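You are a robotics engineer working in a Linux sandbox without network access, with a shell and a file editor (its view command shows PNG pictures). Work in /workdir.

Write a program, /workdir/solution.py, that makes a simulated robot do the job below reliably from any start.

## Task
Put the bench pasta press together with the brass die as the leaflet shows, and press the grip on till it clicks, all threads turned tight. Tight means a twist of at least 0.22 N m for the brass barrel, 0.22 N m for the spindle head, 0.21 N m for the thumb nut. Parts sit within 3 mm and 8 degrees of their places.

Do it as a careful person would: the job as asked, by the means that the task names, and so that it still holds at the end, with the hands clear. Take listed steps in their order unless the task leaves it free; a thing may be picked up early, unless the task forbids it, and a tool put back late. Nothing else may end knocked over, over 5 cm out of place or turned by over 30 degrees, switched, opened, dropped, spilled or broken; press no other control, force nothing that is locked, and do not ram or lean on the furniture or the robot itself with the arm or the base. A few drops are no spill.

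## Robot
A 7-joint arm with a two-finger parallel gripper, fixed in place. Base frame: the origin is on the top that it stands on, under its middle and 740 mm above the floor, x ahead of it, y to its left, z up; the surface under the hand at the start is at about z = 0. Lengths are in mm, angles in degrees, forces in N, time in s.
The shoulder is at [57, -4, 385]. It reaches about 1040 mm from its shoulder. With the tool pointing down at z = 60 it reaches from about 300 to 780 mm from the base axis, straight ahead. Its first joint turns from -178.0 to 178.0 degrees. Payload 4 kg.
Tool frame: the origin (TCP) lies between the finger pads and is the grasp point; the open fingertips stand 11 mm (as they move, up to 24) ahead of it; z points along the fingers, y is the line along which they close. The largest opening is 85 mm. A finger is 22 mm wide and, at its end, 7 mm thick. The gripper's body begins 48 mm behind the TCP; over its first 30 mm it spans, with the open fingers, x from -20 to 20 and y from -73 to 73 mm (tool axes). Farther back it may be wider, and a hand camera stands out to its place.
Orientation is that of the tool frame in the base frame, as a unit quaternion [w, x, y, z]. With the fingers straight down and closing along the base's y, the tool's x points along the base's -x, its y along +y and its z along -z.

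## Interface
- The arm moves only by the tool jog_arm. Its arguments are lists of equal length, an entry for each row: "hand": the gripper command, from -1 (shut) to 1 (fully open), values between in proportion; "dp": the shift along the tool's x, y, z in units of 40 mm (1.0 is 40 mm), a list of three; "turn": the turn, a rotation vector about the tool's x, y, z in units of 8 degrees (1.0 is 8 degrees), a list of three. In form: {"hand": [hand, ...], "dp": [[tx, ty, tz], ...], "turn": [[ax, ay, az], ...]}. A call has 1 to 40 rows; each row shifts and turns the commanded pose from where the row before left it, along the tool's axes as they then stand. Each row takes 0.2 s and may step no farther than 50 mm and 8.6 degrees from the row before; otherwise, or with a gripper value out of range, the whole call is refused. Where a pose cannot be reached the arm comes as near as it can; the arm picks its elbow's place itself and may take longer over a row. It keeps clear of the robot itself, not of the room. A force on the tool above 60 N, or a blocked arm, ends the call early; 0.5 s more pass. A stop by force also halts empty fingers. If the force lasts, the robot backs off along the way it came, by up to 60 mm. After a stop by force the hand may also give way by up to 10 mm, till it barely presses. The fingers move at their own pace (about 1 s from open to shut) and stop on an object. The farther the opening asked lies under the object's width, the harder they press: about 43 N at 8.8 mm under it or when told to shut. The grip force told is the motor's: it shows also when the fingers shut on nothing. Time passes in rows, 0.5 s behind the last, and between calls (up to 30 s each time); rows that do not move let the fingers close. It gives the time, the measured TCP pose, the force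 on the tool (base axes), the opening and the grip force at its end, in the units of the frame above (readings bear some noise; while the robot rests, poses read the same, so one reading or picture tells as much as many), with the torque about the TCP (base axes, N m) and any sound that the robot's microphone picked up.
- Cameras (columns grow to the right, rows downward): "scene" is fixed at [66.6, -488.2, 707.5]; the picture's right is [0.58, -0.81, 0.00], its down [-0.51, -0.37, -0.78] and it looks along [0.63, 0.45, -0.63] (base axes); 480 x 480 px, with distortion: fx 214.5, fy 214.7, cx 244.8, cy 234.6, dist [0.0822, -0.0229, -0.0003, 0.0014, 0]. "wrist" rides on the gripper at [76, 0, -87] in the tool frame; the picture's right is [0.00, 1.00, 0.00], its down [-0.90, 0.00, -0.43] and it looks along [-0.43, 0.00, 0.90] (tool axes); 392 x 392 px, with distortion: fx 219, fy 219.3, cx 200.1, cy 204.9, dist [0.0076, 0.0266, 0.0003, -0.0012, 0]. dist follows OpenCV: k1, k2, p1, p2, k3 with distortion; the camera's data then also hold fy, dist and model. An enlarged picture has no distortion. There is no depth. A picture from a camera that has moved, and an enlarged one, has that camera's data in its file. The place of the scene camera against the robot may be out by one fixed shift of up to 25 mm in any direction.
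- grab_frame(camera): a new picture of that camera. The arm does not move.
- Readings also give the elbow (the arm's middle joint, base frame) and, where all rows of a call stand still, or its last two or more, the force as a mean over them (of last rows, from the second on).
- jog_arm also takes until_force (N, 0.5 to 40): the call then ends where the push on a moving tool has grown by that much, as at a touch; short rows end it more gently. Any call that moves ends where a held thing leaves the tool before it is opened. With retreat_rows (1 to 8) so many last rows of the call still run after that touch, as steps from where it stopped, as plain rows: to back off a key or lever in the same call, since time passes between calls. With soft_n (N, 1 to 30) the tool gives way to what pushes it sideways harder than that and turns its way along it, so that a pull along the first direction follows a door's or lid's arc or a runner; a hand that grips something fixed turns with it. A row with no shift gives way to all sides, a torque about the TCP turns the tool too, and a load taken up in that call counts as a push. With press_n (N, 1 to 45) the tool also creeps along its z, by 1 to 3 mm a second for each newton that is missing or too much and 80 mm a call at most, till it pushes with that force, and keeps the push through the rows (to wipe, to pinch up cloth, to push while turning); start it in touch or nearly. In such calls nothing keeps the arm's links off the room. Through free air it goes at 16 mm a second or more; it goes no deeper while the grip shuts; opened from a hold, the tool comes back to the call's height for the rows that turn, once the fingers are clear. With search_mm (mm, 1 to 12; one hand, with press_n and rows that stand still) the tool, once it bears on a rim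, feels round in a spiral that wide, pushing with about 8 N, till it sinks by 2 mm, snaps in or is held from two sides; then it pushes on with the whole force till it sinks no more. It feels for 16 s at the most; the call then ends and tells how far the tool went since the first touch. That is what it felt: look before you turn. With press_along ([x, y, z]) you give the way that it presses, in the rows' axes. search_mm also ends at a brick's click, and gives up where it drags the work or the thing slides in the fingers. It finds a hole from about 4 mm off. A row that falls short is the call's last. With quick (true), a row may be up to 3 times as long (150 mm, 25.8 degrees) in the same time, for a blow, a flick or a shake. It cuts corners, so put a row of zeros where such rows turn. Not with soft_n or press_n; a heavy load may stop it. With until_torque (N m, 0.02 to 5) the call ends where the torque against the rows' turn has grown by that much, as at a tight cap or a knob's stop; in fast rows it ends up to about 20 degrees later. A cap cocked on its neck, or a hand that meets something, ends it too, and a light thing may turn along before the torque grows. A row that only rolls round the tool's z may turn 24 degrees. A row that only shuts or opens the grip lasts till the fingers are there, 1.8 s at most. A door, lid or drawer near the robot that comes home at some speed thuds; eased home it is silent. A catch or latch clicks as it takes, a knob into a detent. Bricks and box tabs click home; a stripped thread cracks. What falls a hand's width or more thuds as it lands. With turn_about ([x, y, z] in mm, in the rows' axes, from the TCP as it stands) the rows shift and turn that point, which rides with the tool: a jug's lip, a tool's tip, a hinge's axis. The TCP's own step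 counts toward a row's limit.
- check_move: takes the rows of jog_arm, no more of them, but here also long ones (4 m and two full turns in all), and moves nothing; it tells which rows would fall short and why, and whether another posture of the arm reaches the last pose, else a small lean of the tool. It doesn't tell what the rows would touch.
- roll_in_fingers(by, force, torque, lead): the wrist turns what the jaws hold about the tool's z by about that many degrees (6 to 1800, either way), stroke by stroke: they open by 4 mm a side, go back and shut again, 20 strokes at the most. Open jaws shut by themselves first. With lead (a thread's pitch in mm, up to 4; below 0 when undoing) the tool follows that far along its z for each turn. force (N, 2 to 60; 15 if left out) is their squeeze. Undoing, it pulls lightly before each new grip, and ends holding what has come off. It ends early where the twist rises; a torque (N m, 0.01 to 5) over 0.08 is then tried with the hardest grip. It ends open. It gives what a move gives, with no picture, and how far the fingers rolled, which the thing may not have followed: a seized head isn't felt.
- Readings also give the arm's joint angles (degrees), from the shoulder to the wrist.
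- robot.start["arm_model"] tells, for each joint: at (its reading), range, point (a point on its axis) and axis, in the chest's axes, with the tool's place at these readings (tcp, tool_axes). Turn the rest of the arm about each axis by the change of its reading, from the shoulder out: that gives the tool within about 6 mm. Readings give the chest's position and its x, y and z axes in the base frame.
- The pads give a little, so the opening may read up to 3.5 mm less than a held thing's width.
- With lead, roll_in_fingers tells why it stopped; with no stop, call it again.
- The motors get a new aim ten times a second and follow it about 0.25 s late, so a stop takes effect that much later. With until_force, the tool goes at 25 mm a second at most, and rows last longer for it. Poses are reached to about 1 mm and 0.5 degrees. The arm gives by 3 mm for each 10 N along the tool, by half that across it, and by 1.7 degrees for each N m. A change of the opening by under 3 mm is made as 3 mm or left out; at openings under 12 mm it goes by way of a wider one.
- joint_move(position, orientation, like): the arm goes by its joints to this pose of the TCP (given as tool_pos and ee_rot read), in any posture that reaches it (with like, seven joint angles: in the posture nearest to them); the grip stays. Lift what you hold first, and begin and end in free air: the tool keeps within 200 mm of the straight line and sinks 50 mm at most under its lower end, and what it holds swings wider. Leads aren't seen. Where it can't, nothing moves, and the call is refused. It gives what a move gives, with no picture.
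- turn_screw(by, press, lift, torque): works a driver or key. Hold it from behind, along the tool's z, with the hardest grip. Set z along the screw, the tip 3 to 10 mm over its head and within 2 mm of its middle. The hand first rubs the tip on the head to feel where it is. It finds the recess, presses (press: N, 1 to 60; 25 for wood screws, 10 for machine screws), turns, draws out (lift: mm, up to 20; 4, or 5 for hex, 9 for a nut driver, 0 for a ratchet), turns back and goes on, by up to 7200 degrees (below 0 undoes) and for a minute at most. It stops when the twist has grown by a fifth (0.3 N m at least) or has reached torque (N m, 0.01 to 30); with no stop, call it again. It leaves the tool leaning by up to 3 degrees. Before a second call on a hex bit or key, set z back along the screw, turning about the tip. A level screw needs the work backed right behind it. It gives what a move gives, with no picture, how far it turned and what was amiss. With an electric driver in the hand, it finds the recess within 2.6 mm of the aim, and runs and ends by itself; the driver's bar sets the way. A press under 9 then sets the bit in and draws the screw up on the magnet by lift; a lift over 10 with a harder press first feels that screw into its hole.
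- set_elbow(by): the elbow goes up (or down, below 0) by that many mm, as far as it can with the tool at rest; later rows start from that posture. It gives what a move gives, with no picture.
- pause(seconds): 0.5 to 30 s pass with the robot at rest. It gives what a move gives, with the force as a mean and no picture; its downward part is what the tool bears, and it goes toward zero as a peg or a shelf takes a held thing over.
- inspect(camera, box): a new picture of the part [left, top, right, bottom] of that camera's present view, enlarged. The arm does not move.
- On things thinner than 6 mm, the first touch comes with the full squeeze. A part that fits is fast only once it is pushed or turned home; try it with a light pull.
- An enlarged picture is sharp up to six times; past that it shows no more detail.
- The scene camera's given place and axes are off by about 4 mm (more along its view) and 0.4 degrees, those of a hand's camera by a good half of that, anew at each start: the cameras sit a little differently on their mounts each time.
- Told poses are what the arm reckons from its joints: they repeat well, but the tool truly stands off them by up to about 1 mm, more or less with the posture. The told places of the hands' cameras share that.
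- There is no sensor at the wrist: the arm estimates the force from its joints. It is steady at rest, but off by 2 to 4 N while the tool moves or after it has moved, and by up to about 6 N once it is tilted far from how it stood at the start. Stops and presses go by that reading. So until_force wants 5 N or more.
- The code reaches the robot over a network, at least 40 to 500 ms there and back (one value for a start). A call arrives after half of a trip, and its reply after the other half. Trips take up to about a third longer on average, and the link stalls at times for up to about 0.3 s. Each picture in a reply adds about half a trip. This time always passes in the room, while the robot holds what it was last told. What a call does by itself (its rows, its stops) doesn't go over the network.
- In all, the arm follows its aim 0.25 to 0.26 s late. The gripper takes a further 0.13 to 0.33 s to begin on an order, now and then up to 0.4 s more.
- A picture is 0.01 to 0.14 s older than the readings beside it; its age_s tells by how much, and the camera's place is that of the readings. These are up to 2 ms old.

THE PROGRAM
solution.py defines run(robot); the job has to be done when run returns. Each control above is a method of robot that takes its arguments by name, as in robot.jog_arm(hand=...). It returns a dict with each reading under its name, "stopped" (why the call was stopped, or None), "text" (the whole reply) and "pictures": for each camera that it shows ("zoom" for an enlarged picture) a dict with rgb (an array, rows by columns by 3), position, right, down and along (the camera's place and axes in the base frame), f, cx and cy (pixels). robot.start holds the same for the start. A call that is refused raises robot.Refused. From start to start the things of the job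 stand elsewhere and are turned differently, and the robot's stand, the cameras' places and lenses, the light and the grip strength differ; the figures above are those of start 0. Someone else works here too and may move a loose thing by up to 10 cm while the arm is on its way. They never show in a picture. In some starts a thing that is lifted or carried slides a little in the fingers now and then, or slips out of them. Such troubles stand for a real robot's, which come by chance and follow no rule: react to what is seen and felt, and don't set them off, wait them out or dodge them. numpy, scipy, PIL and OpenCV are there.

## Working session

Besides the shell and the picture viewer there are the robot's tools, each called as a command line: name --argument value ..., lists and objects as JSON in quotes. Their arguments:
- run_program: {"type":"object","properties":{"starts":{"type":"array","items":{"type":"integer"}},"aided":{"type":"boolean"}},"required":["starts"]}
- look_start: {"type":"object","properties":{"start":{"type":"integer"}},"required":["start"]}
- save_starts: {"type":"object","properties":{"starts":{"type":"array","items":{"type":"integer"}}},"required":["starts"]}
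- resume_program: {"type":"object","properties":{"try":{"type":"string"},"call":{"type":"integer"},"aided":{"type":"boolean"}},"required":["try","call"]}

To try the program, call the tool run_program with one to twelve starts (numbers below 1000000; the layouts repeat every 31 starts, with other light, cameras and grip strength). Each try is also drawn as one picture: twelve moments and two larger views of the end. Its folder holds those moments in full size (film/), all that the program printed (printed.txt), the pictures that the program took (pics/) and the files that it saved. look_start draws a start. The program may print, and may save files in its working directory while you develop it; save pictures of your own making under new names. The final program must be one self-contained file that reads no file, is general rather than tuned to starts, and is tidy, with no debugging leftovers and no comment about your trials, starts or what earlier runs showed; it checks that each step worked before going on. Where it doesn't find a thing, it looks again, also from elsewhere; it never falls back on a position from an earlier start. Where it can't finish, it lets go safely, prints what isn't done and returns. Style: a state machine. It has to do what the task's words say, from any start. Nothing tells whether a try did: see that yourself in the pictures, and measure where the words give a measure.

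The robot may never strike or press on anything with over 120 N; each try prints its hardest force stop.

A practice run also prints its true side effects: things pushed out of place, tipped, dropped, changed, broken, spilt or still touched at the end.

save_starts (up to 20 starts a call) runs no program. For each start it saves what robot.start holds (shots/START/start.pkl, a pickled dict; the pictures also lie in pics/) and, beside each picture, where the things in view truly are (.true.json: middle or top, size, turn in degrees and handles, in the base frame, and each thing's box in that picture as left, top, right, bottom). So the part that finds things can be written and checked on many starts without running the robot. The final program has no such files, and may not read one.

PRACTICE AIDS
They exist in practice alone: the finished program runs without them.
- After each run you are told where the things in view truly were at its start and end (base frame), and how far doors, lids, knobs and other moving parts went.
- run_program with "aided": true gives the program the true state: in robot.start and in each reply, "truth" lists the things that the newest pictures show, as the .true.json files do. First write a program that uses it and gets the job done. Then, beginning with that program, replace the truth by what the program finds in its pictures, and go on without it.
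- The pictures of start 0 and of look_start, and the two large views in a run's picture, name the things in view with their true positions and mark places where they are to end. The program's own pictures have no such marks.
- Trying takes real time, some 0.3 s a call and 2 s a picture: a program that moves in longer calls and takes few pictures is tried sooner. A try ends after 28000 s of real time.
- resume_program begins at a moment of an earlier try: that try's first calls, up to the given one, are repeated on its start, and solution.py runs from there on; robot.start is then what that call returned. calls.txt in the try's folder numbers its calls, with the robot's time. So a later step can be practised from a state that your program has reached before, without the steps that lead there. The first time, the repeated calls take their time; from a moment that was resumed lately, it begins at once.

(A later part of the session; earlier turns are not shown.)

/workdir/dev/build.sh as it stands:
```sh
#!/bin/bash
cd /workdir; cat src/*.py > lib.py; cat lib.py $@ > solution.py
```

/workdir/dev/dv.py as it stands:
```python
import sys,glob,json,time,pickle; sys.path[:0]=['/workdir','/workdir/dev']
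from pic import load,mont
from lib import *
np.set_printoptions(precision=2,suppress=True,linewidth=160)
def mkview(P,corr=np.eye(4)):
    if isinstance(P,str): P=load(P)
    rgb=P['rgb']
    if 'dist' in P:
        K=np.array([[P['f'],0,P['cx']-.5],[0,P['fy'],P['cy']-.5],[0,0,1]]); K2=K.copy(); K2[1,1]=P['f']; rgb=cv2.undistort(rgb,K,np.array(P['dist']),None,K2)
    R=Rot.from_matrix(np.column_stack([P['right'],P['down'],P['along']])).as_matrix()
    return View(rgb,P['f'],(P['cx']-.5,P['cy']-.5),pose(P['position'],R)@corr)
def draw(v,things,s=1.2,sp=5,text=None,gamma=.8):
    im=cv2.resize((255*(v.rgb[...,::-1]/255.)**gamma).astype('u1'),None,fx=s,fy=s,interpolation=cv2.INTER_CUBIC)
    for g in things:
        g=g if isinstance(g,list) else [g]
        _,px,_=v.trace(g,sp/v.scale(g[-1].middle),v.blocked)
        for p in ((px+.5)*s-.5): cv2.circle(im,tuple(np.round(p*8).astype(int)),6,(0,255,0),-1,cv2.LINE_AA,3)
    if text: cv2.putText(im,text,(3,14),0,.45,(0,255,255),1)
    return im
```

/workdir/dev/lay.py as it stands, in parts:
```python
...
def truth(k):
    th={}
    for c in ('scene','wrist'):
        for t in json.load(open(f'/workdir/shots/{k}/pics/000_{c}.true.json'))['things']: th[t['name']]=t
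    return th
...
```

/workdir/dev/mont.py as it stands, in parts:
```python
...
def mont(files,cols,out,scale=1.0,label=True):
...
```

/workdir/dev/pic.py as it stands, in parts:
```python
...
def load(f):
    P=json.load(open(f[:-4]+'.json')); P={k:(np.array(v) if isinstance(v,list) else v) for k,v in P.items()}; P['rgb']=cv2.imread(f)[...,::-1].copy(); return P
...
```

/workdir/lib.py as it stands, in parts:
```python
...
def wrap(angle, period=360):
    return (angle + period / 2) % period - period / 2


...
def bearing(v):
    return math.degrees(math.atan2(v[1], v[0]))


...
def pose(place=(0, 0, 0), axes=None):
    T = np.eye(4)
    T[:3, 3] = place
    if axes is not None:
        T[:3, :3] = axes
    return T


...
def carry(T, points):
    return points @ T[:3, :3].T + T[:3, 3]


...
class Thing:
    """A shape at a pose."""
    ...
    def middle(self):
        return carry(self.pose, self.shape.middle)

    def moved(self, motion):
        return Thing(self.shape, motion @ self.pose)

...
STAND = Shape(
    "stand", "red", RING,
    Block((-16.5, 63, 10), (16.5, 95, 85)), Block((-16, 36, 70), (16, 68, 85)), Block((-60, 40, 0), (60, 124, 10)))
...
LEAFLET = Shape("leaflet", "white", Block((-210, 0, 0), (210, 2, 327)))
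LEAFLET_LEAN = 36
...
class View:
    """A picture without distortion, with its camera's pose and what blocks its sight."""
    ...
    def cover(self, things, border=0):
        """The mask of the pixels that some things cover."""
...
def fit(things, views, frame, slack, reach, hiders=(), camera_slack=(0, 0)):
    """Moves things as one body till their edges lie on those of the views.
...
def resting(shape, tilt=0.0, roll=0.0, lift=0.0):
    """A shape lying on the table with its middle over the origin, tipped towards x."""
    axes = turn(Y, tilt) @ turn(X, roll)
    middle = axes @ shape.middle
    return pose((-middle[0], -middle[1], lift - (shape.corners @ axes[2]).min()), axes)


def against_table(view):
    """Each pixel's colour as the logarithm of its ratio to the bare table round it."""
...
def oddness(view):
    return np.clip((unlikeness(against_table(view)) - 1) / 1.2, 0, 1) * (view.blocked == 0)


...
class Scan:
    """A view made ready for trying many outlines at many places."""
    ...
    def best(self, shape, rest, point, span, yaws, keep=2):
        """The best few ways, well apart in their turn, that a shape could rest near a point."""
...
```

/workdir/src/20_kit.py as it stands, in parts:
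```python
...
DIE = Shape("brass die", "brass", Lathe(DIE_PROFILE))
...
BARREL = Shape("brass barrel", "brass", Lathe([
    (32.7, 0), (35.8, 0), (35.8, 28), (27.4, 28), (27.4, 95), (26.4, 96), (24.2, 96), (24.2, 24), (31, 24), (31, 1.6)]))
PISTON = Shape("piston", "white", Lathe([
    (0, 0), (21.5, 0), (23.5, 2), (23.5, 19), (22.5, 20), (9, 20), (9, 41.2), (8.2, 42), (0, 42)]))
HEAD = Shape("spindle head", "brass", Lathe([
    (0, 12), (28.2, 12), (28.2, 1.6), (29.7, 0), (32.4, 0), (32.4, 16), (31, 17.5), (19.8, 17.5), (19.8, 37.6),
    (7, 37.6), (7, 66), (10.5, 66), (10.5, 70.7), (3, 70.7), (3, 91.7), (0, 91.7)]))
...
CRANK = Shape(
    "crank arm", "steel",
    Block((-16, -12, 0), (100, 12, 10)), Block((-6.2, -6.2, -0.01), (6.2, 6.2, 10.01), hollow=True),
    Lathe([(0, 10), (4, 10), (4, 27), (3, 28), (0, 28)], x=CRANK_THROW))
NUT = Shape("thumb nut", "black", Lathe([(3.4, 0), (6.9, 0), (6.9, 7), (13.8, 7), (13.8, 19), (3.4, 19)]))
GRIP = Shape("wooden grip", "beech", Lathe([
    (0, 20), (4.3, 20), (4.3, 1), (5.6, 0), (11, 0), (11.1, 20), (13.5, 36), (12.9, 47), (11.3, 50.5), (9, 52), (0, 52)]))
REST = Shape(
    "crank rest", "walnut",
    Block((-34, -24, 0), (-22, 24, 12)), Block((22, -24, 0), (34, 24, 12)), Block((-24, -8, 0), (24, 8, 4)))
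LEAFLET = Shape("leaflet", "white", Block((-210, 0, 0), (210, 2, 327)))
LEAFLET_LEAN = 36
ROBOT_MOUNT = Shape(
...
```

```bash
cd /workdir
cat > dev/sv.py <<'EOF'
from dv import *
KS=sorted(int(f.split('/')[-1][:-4]) for f in glob.glob('/workdir/data/survey/*.pkl'))
def survey(k):
    D=pickle.load(open(f'/workdir/data/survey/{k}.pkl','rb')); V=[]
    for d in D['views']:
        v=View(d['rgb'],d['focal'],d['centre'],d['camera']); v.blocked=d['blocked']; v.tag=d['tag']; v.spot=d.get('spot'); v.tool=d['tool']; V.append(v)
    return Thing(STAND,D['stand']),V,D['truth']
EOF
cat > tmp/lf.py <<'EOF'
import sys; sys.path.insert(0,'dev')
from sv import *
ims=[]
for k in KS:
    st,V,T=survey(k); O=[v for v in V if v.tag=='over']
    v=max(O,key=lambda v:v.camera[:3,2]@st.pose[:3,1]); t0=time.time()
    r=against_table(v); pale=np.clip((r[...,2]-.5)/.4,0,1)
    p=carry(st.pose,np.array([0,280,133])); sc=Scan(v,p,4,pale); yaw=bearing(st.pose[:3,0])
    rest=resting(LEAFLET,0,-LEAFLET_LEAN)
    for span in (170,50):
        (c,t),=sc.best(LEAFLET,rest,p,span,yaw+np.arange(-28,29,4),1); p=t.middle
    f=fit([t],O,pose(t.middle),[20,20,0,0,0,5],12,hiders=[st]); t=t.moved(f.motion)
    tl=T.get('leaflet'); print(k,round(c,2),round(f.score,2),t.middle-tl['centre'],wrap(bearing(t.pose[:3,0])-tl['yaw']).__round__(1),round(time.time()-t0,1))
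    ims.append(draw(v,[t,st],1,text=str(k)))
mont(ims,6,'tmp/m.png',.75)
EOF
python3 tmp/lf.py
```

```text
Traceback (most recent call last):
  File "/workdir/tmp/lf.py", line 13, in <module>
    tl=T.get('leaflet'); print(k,round(c,2),round(f.score,2),t.middle-tl['centre'],wrap(bearing(t.pose[:3,0])-tl['yaw']).__round__(1),round(time.time()-t0,1))
                                                                      ~~^^^^^^^^^^
TypeError: 'NoneType' object is not subscriptable
```

View /workdir/tmp/m.png

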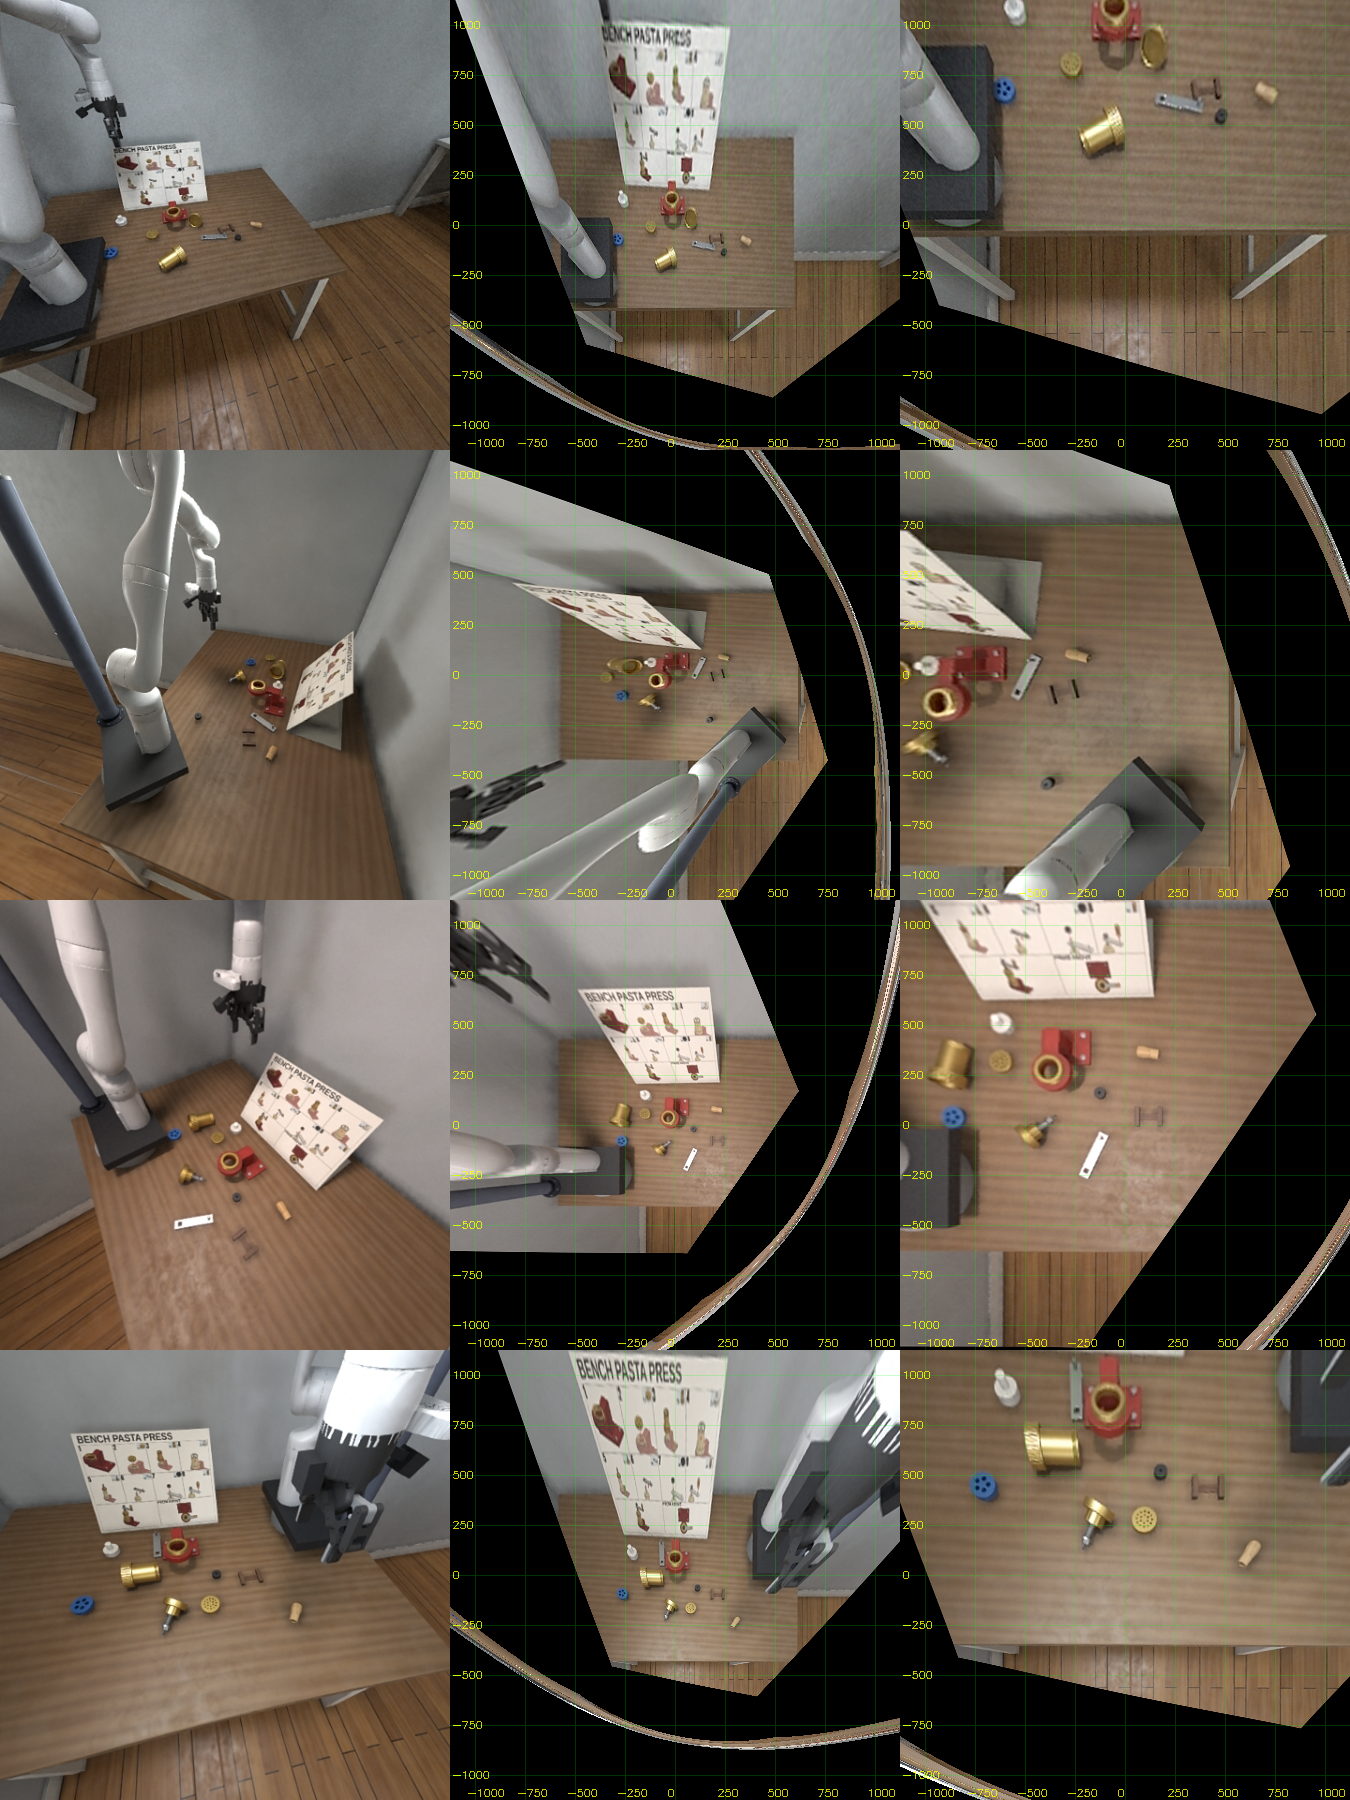

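```bash
cd /workdir; python3 - <<'EOF'
s=open('dev/sv.py').read()
s=s.replace("from dv import *","from lay import *").replace("V,D['truth']","V,{**truth(k),**D['truth']}")
open('dev/sv.py','w').write(s)
s=open('tmp/lf.py').read()
s=s.replace("tl=T.get('leaflet');","tl=T.get('leaflet',dict(centre=0,yaw=0));")
open('tmp/lf.py','w').write(s)
EOF
rm tmp/m.png; python3 tmp/lf.py; python3 - <<'EOF'
import pickle,glob
for f in sorted(glob.glob('/workdir/data/survey/*.pkl')): D=pickle.load(open(f,'rb')); print(f[-6:],len(D['truth']),'leaflet' in D['truth'],end='; ')
EOF
```

```text
0 0.8 0.74 [ 5.64 -1.86 -0.14] 0.3 0.2
1 0.76 0.78 [ 5.72  1.48 -0.14] -0.2 0.2
2 0.63 0.76 [ 3.83  2.91 -0.14] 0.5 0.2
3 0.66 0.85 [ 1.51  1.96 -0.14] 0.0 0.2
4 0.79 0.78 [ 2.09 -0.25 -0.14] -0.2 0.2
5 0.76 0.73 [-1.73  1.65 -0.14] 0.3 0.2
6 0.74 0.75 [-2.05  1.03 -0.14] -0.2 0.2
7 0.76 0.81 [735.26 -59.34 132.86] -141.7 0.2
8 0.69 0.81 [341.86 613.1  132.86] 1.8 0.2
9 0.79 0.72 [-4.   -0.88 -0.14] 0.2 0.2
10 0.6 0.71 [322.18 562.73 132.86] 6.7 0.2
11 0.74 0.83 [ 1.08  9.1  -0.14] 0.2 0.2
15 0.66 0.87 [296.17 597.5  132.86] -4.9 0.2
18 0.7 0.75 [ 508.03 -155.91  132.86] 176.7 0.2
19 0.63 0.86 [ 5.1   0.7  -0.14] 0.2 0.2
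20 0.71 0.79 [-0.27  3.16 -0.14] 0.3 0.2
26 0.74 0.81 [325.26 560.04 132.86] 2.0 0.2
/0.pkl 7 False; /1.pkl 7 False; 10.pkl 7 False; 11.pkl 7 False; 15.pkl 7 False; 18.pkl 7 False; 19.pkl 7 False; /2.pkl 7 False; 20.pkl 7 False; 26.pkl 7 False; /3.pkl 7 False; /4.pkl 7 False; /5.pkl 7 False; /6.pkl 7 False; /7.pkl 7 False; /8.pkl 7 False; /9.pkl 7 False; 
```

View /workdir/tmp/m.png

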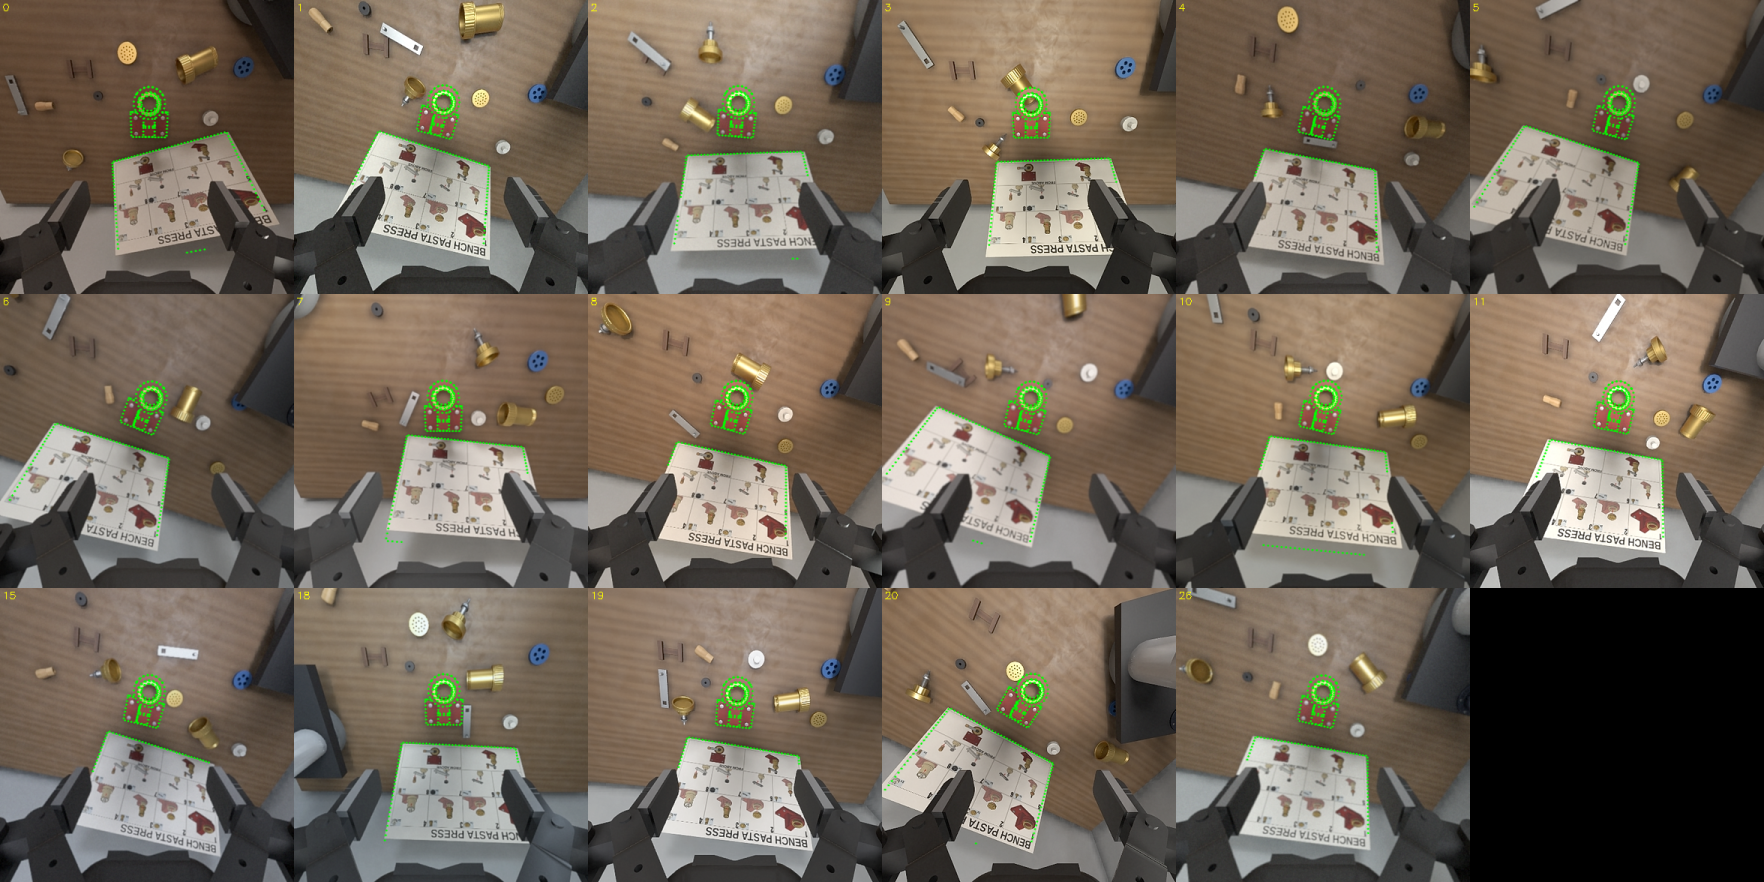

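```bash
cd /workdir; sed -i 's/Block((-210, 0, 0), (210, 2, 327))/Block((-210, 0, 0), (210, 2, 297))/; s/^LEAFLET_LEAN = 36/LEAFLET_LEAN = 27/' src/20_kit.py; dev/build.sh; sed -i 's/np.array(\[0,280,133\])/np.array([0,255,133])/' tmp/lf.py; sed -i 's/^    tl=T/    f2=fit([t],O,pose(t.middle,t.pose[:3,:3]),[20,20,5,5,0,5],8,hiders=[st]); print(round(f2.score,2),round(angle_between(t.moved(f2.motion).axis,Z),1),t.moved(f2.motion).place[2].round(1),end=" | ")\n    tl=T/' tmp/lf.py; python3 tmp/lf.py
cat > tmp/rec.py <<'EOF'
import sys; sys.path.insert(0,'dev')
from sv import *
LIES=[(DIE,resting(DIE),1),(PISTON,resting(PISTON),1),(NUT,resting(NUT),1),(BARREL,resting(BARREL,97.3),36),(HEAD,resting(HEAD,111.5),36),(GRIP,resting(GRIP,86),24),(CRANK,resting(CRANK),36),(REST,resting(REST),24)]
out=[]
for k in map(int,sys.argv[2:]):
    st,V,T=survey(k)
    for n,v in enumerate(V):
        if v.tag!='spot': continue
        t0=time.time(); v.blocked=v.blocked|v.cover([st],2)
        ratio=against_table(v); odd=oddness(v); sc=Scan(v,v.spot,1.0,odd); C=[]
        for s,rest,n_ in LIES: C+=sc.best(s,rest,v.spot,36,np.arange(n_)*360/n_)
        C.sort(key=lambda e:-e[0]); R=[]
        for c,t in C[:4]:
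            if c<.4: break
            f=fit([t],[v],pose(t.middle),[4,4,0,0,0,6],3); t=t.moved(f.motion)
            m=cv2.erode(v.cover([t]),np.ones((3,3)))>0; m&=v.blocked==0
            col=np.median(ratio[m],axis=0) if m.any() else np.zeros(3)
            name=t.shape.name
            d=min([np.linalg.norm(t.middle[:2]-T[q]['centre'][:2]) for q in ([name,'blue die'] if t.shape is DIE else [name]) if q in T]+[999])
            R.append(dict(k=k,n=n,c=c,f=f.score,name=name,d=d,col=col,pose=t.pose,odd=odd[m].mean() if m.any() else 0,seen=m.sum()/max(v.cover([t]).sum(),1)))
        out.append(dict(k=k,n=n,R=R,near=min((np.linalg.norm(v.spot[:2]-t['centre'][:2]),q) for q,t in T.items()),time=time.time()-t0))
pickle.dump(out,open(sys.argv[1],'wb'))
EOF
export OMP_NUM_THREADS=1 OPENBLAS_NUM_THREADS=1; time (python3 tmp/rec.py tmp/r1.pkl 0 1 2 3 4 5 6 7 8 & python3 tmp/rec.py tmp/r2.pkl 9 10 11 15 18 19 20 26; wait)
```

```text
1.0 31.1 10.5 | 0 0.96 0.79 [-12.25 -24.37  -0.23] 0.3 0.3
1.0 31.1 9.5 | 1 0.79 0.87 [ -1.84 -26.45  -0.23] -0.2 0.2
1.0 31.3 11.4 | 2 0.73 0.8 [  1.29 -26.18  -0.23] 0.5 0.2
1.0 30.1 7.0 | 3 0.65 1.0 [ -0.1  -26.58  -0.23] 0.1 0.2
1.0 31.1 11.2 | 4 0.8 0.91 [-20.41 -18.35  -0.23] -0.2 0.2
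1.0 30.8 10.8 | 5 0.82 0.9 [ -1.28 -26.91  -0.23] 0.3 0.2
1.0 30.7 9.5 | 6 0.79 0.92 [  2.79 -27.14  -0.23] -0.2 0.2
1.0 30.9 10.9 | 7 0.85 0.81 [720.33 -34.73 132.77] -141.5 0.2
1.0 30.2 8.0 | 8 0.69 0.98 [338.76 584.5  132.77] 1.8 0.2
1.0 30.9 10.6 | 9 0.79 0.81 [ -5.07 -29.71  -0.23] 0.1 0.2
1.0 31.2 10.8 | 10 0.74 0.8 [320.37 533.96 132.77] 6.7 0.2
1.0 30.4 7.3 | 11 0.71 0.95 [-27.08   1.03  -0.23] 0.1 0.2
1.0 31.1 10.9 | 15 0.64 0.92 [291.59 569.13 132.77] -4.8 0.2
0.94 31.8 11.9 | 18 0.79 0.75 [ 515.95 -127.72  132.77] 176.9 0.2
1.0 31.6 10.2 | 19 0.64 0.91 [ -0.21 -27.39  -0.23] 0.2 0.2
1.0 31.0 9.8 | 20 0.78 0.87 [-18.18 -18.92  -0.23] 0.4 0.2
1.0 30.0 7.7 | 26 0.72 0.96 [334.62 531.77 132.77] 1.9 0.2
real	2m54.079s
user	5m23.294s
sys	0m1.048s
```

```bash
cd /workdir; sed -i 's/Block((-210, 0, 0), (210, 2, 297))/Block((-210, 0, 0), (210, 2, 309))/; s/^LEAFLET_LEAN = 27/LEAFLET_LEAN = 31/' src/20_kit.py; dev/build.sh; python3 tmp/lf.py | head -4
cat > tmp/an.py <<'EOF'
import sys; sys.path.insert(0,'dev')
from sv import *
O=pickle.load(open('tmp/r1.pkl','rb'))+pickle.load(open('tmp/r2.pkl','rb'))
R=[r for o in O for r in o['R']]
P=lambda a:np.percentile(a,[0,10,50,90,100]).round(2) if len(a) else None
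for name in sorted({r['name'] for r in R}):
    g=[r for r in R if r['name']==name and r['d']<4]; b=[r for r in R if r['name']==name and r['d']>=4]
    print(name,len(g),'c',P([r['c'] for r in g]),'f',P([r['f'] for r in g]),'odd',P([r['odd'] for r in g]))
    print('    bad',len(b),'c',P([r['c'] for r in b]),'f',P([r['f'] for r in b]))
    c=np.array([r['col'] for r in g]); print('    light',P(c.mean(1)),'g-r',P(c[:,1]-c[:,0]),'b-g',P(c[:,2]-c[:,1]))
for k in KS:
    miss=[n for n in ('brass die','piston','thumb nut','brass barrel','spindle head','wooden grip','crank arm') if not any(r['k']==k and r['name']==n and r['d']<4 for r in R)]
    if miss: print(k,'missed',miss,[[round(o['near'][0]) for o in O if o['k']==k and o['near'][1]==n] for n in miss])
EOF
python3 tmp/an.py
```

```text
0.98 27.8 -2.5 | 0 0.93 0.75 [ -9.91 -12.24  -0.05] 0.4 0.3
0.97 27.5 -2.9 | 1 0.77 0.82 [  0.87 -14.97  -0.05] -0.2 0.2
0.97 26.7 -2.1 | 2 0.78 0.66 [  3.56 -13.79  -0.05] 0.5 0.2
1.0 30.1 7.0 | 3 0.63 0.89 [  1.52 -14.61  -0.05] 0.0 0.2
brass barrel 68 c [0.66 0.82 0.94 1.02 1.09] f [0.2  0.6  0.68 0.75 0.8 ] odd [0.94 0.99 1.   1.   1.  ]
    bad 46 c [0.49 0.59 0.68 0.77 0.91] f [0.04 0.22 0.3  0.44 0.57]
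    light [-0.35 -0.07  0.06  0.25  0.51] g-r [-0.07 -0.05 -0.01  0.02  0.04] b-g [-0.46 -0.43 -0.38 -0.33 -0.29]
brass die 61 c [1.01 1.21 1.36 1.39 1.42] f [0.57 0.63 0.75 0.88 0.9 ] odd [0.97 0.99 1.   1.   1.  ]
    bad 127 c [0.43 0.58 0.85 1.2  1.4 ] f [0.12 0.18 0.35 0.72 0.8 ]
    light [-0.12  0.09  0.4   0.77  0.91] g-r [0.   0.02 0.08 0.64 0.7 ] b-g [-0.38 -0.35 -0.28  0.67  0.69]
crank arm 119 c [0.81 0.9  1.03 1.16 1.21] f [0.39 0.54 0.69 0.9  0.95] odd [0.9  0.93 0.98 0.99 1.  ]
    bad 335 c [0.43 0.53 0.71 0.83 1.04] f [0.07 0.17 0.31 0.46 0.87]
    light [0.22 0.43 0.63 0.83 0.9 ] g-r [0.14 0.17 0.2  0.23 0.24] b-g [0.08 0.16 0.21 0.25 0.26]
crank rest 2 c [0.61 0.61 0.61 0.61 0.61] f [0.81 0.81 0.81 0.81 0.81] odd [0.16 0.16 0.16 0.16 0.16]
    bad 6 c [0.53 0.53 0.56 0.63 0.64] f [0.14 0.16 0.26 0.36 0.41]
    light [-0.1 -0.1 -0.1 -0.1 -0.1] g-r [-0.01 -0.01 -0.01 -0.01 -0.01] b-g [0.05 0.05 0.05 0.05 0.05]
piston 45 c [0.88 1.13 1.24 1.27 1.29] f [0.65 0.7  0.76 0.8  0.83] odd [0.94 0.97 1.   1.   1.  ]
    bad 107 c [0.4  0.44 0.95 1.09 1.15] f [0.1  0.14 0.22 0.29 0.36]
    light [0.66 0.69 0.84 0.88 0.9 ] g-r [0.13 0.15 0.19 0.2  0.21] b-g [0.1  0.13 0.18 0.21 0.22]
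spindle head 47 c [0.6  0.87 0.97 1.06 1.14] f [0.56 0.59 0.66 0.75 0.81] odd [0.97 0.98 0.99 1.   1.  ]
    bad 58 c [0.48 0.52 0.64 0.75 0.81] f [0.1  0.14 0.19 0.3  0.4 ]
    light [-0.62 -0.38 -0.14  0.17  0.52] g-r [-0.17 -0.12 -0.04  0.03  0.07] b-g [-0.68 -0.57 -0.4  -0.19  0.16]
thumb nut 32 c [1.09 1.11 1.17 1.22 1.26] f [0.77 0.81 0.88 0.94 0.96] odd [1. 1. 1. 1. 1.]
    bad 160 c [0.42 0.67 0.75 0.85 0.98] f [0.   0.23 0.3  0.4  0.66]
    light [-0.54 -0.47 -0.33 -0.05  0.05] g-r [0.13 0.16 0.18 0.21 0.21] b-g [0.14 0.18 0.22 0.26 0.28]
wooden grip 71 c [0.81 0.94 1.09 1.19 1.24] f [0.35 0.4  0.73 0.96 1.  ] odd [0.86 0.88 0.93 0.99 1.  ]
    bad 855 c [0.41 0.61 0.79 0.96 1.15] f [0.   0.25 0.37 0.52 0.79]
    light [0.22 0.3  0.37 0.43 0.47] g-r [-0.06 -0.04 -0.02  0.    0.01] b-g [-0.17 -0.17 -0.12 -0.1  -0.08]
```

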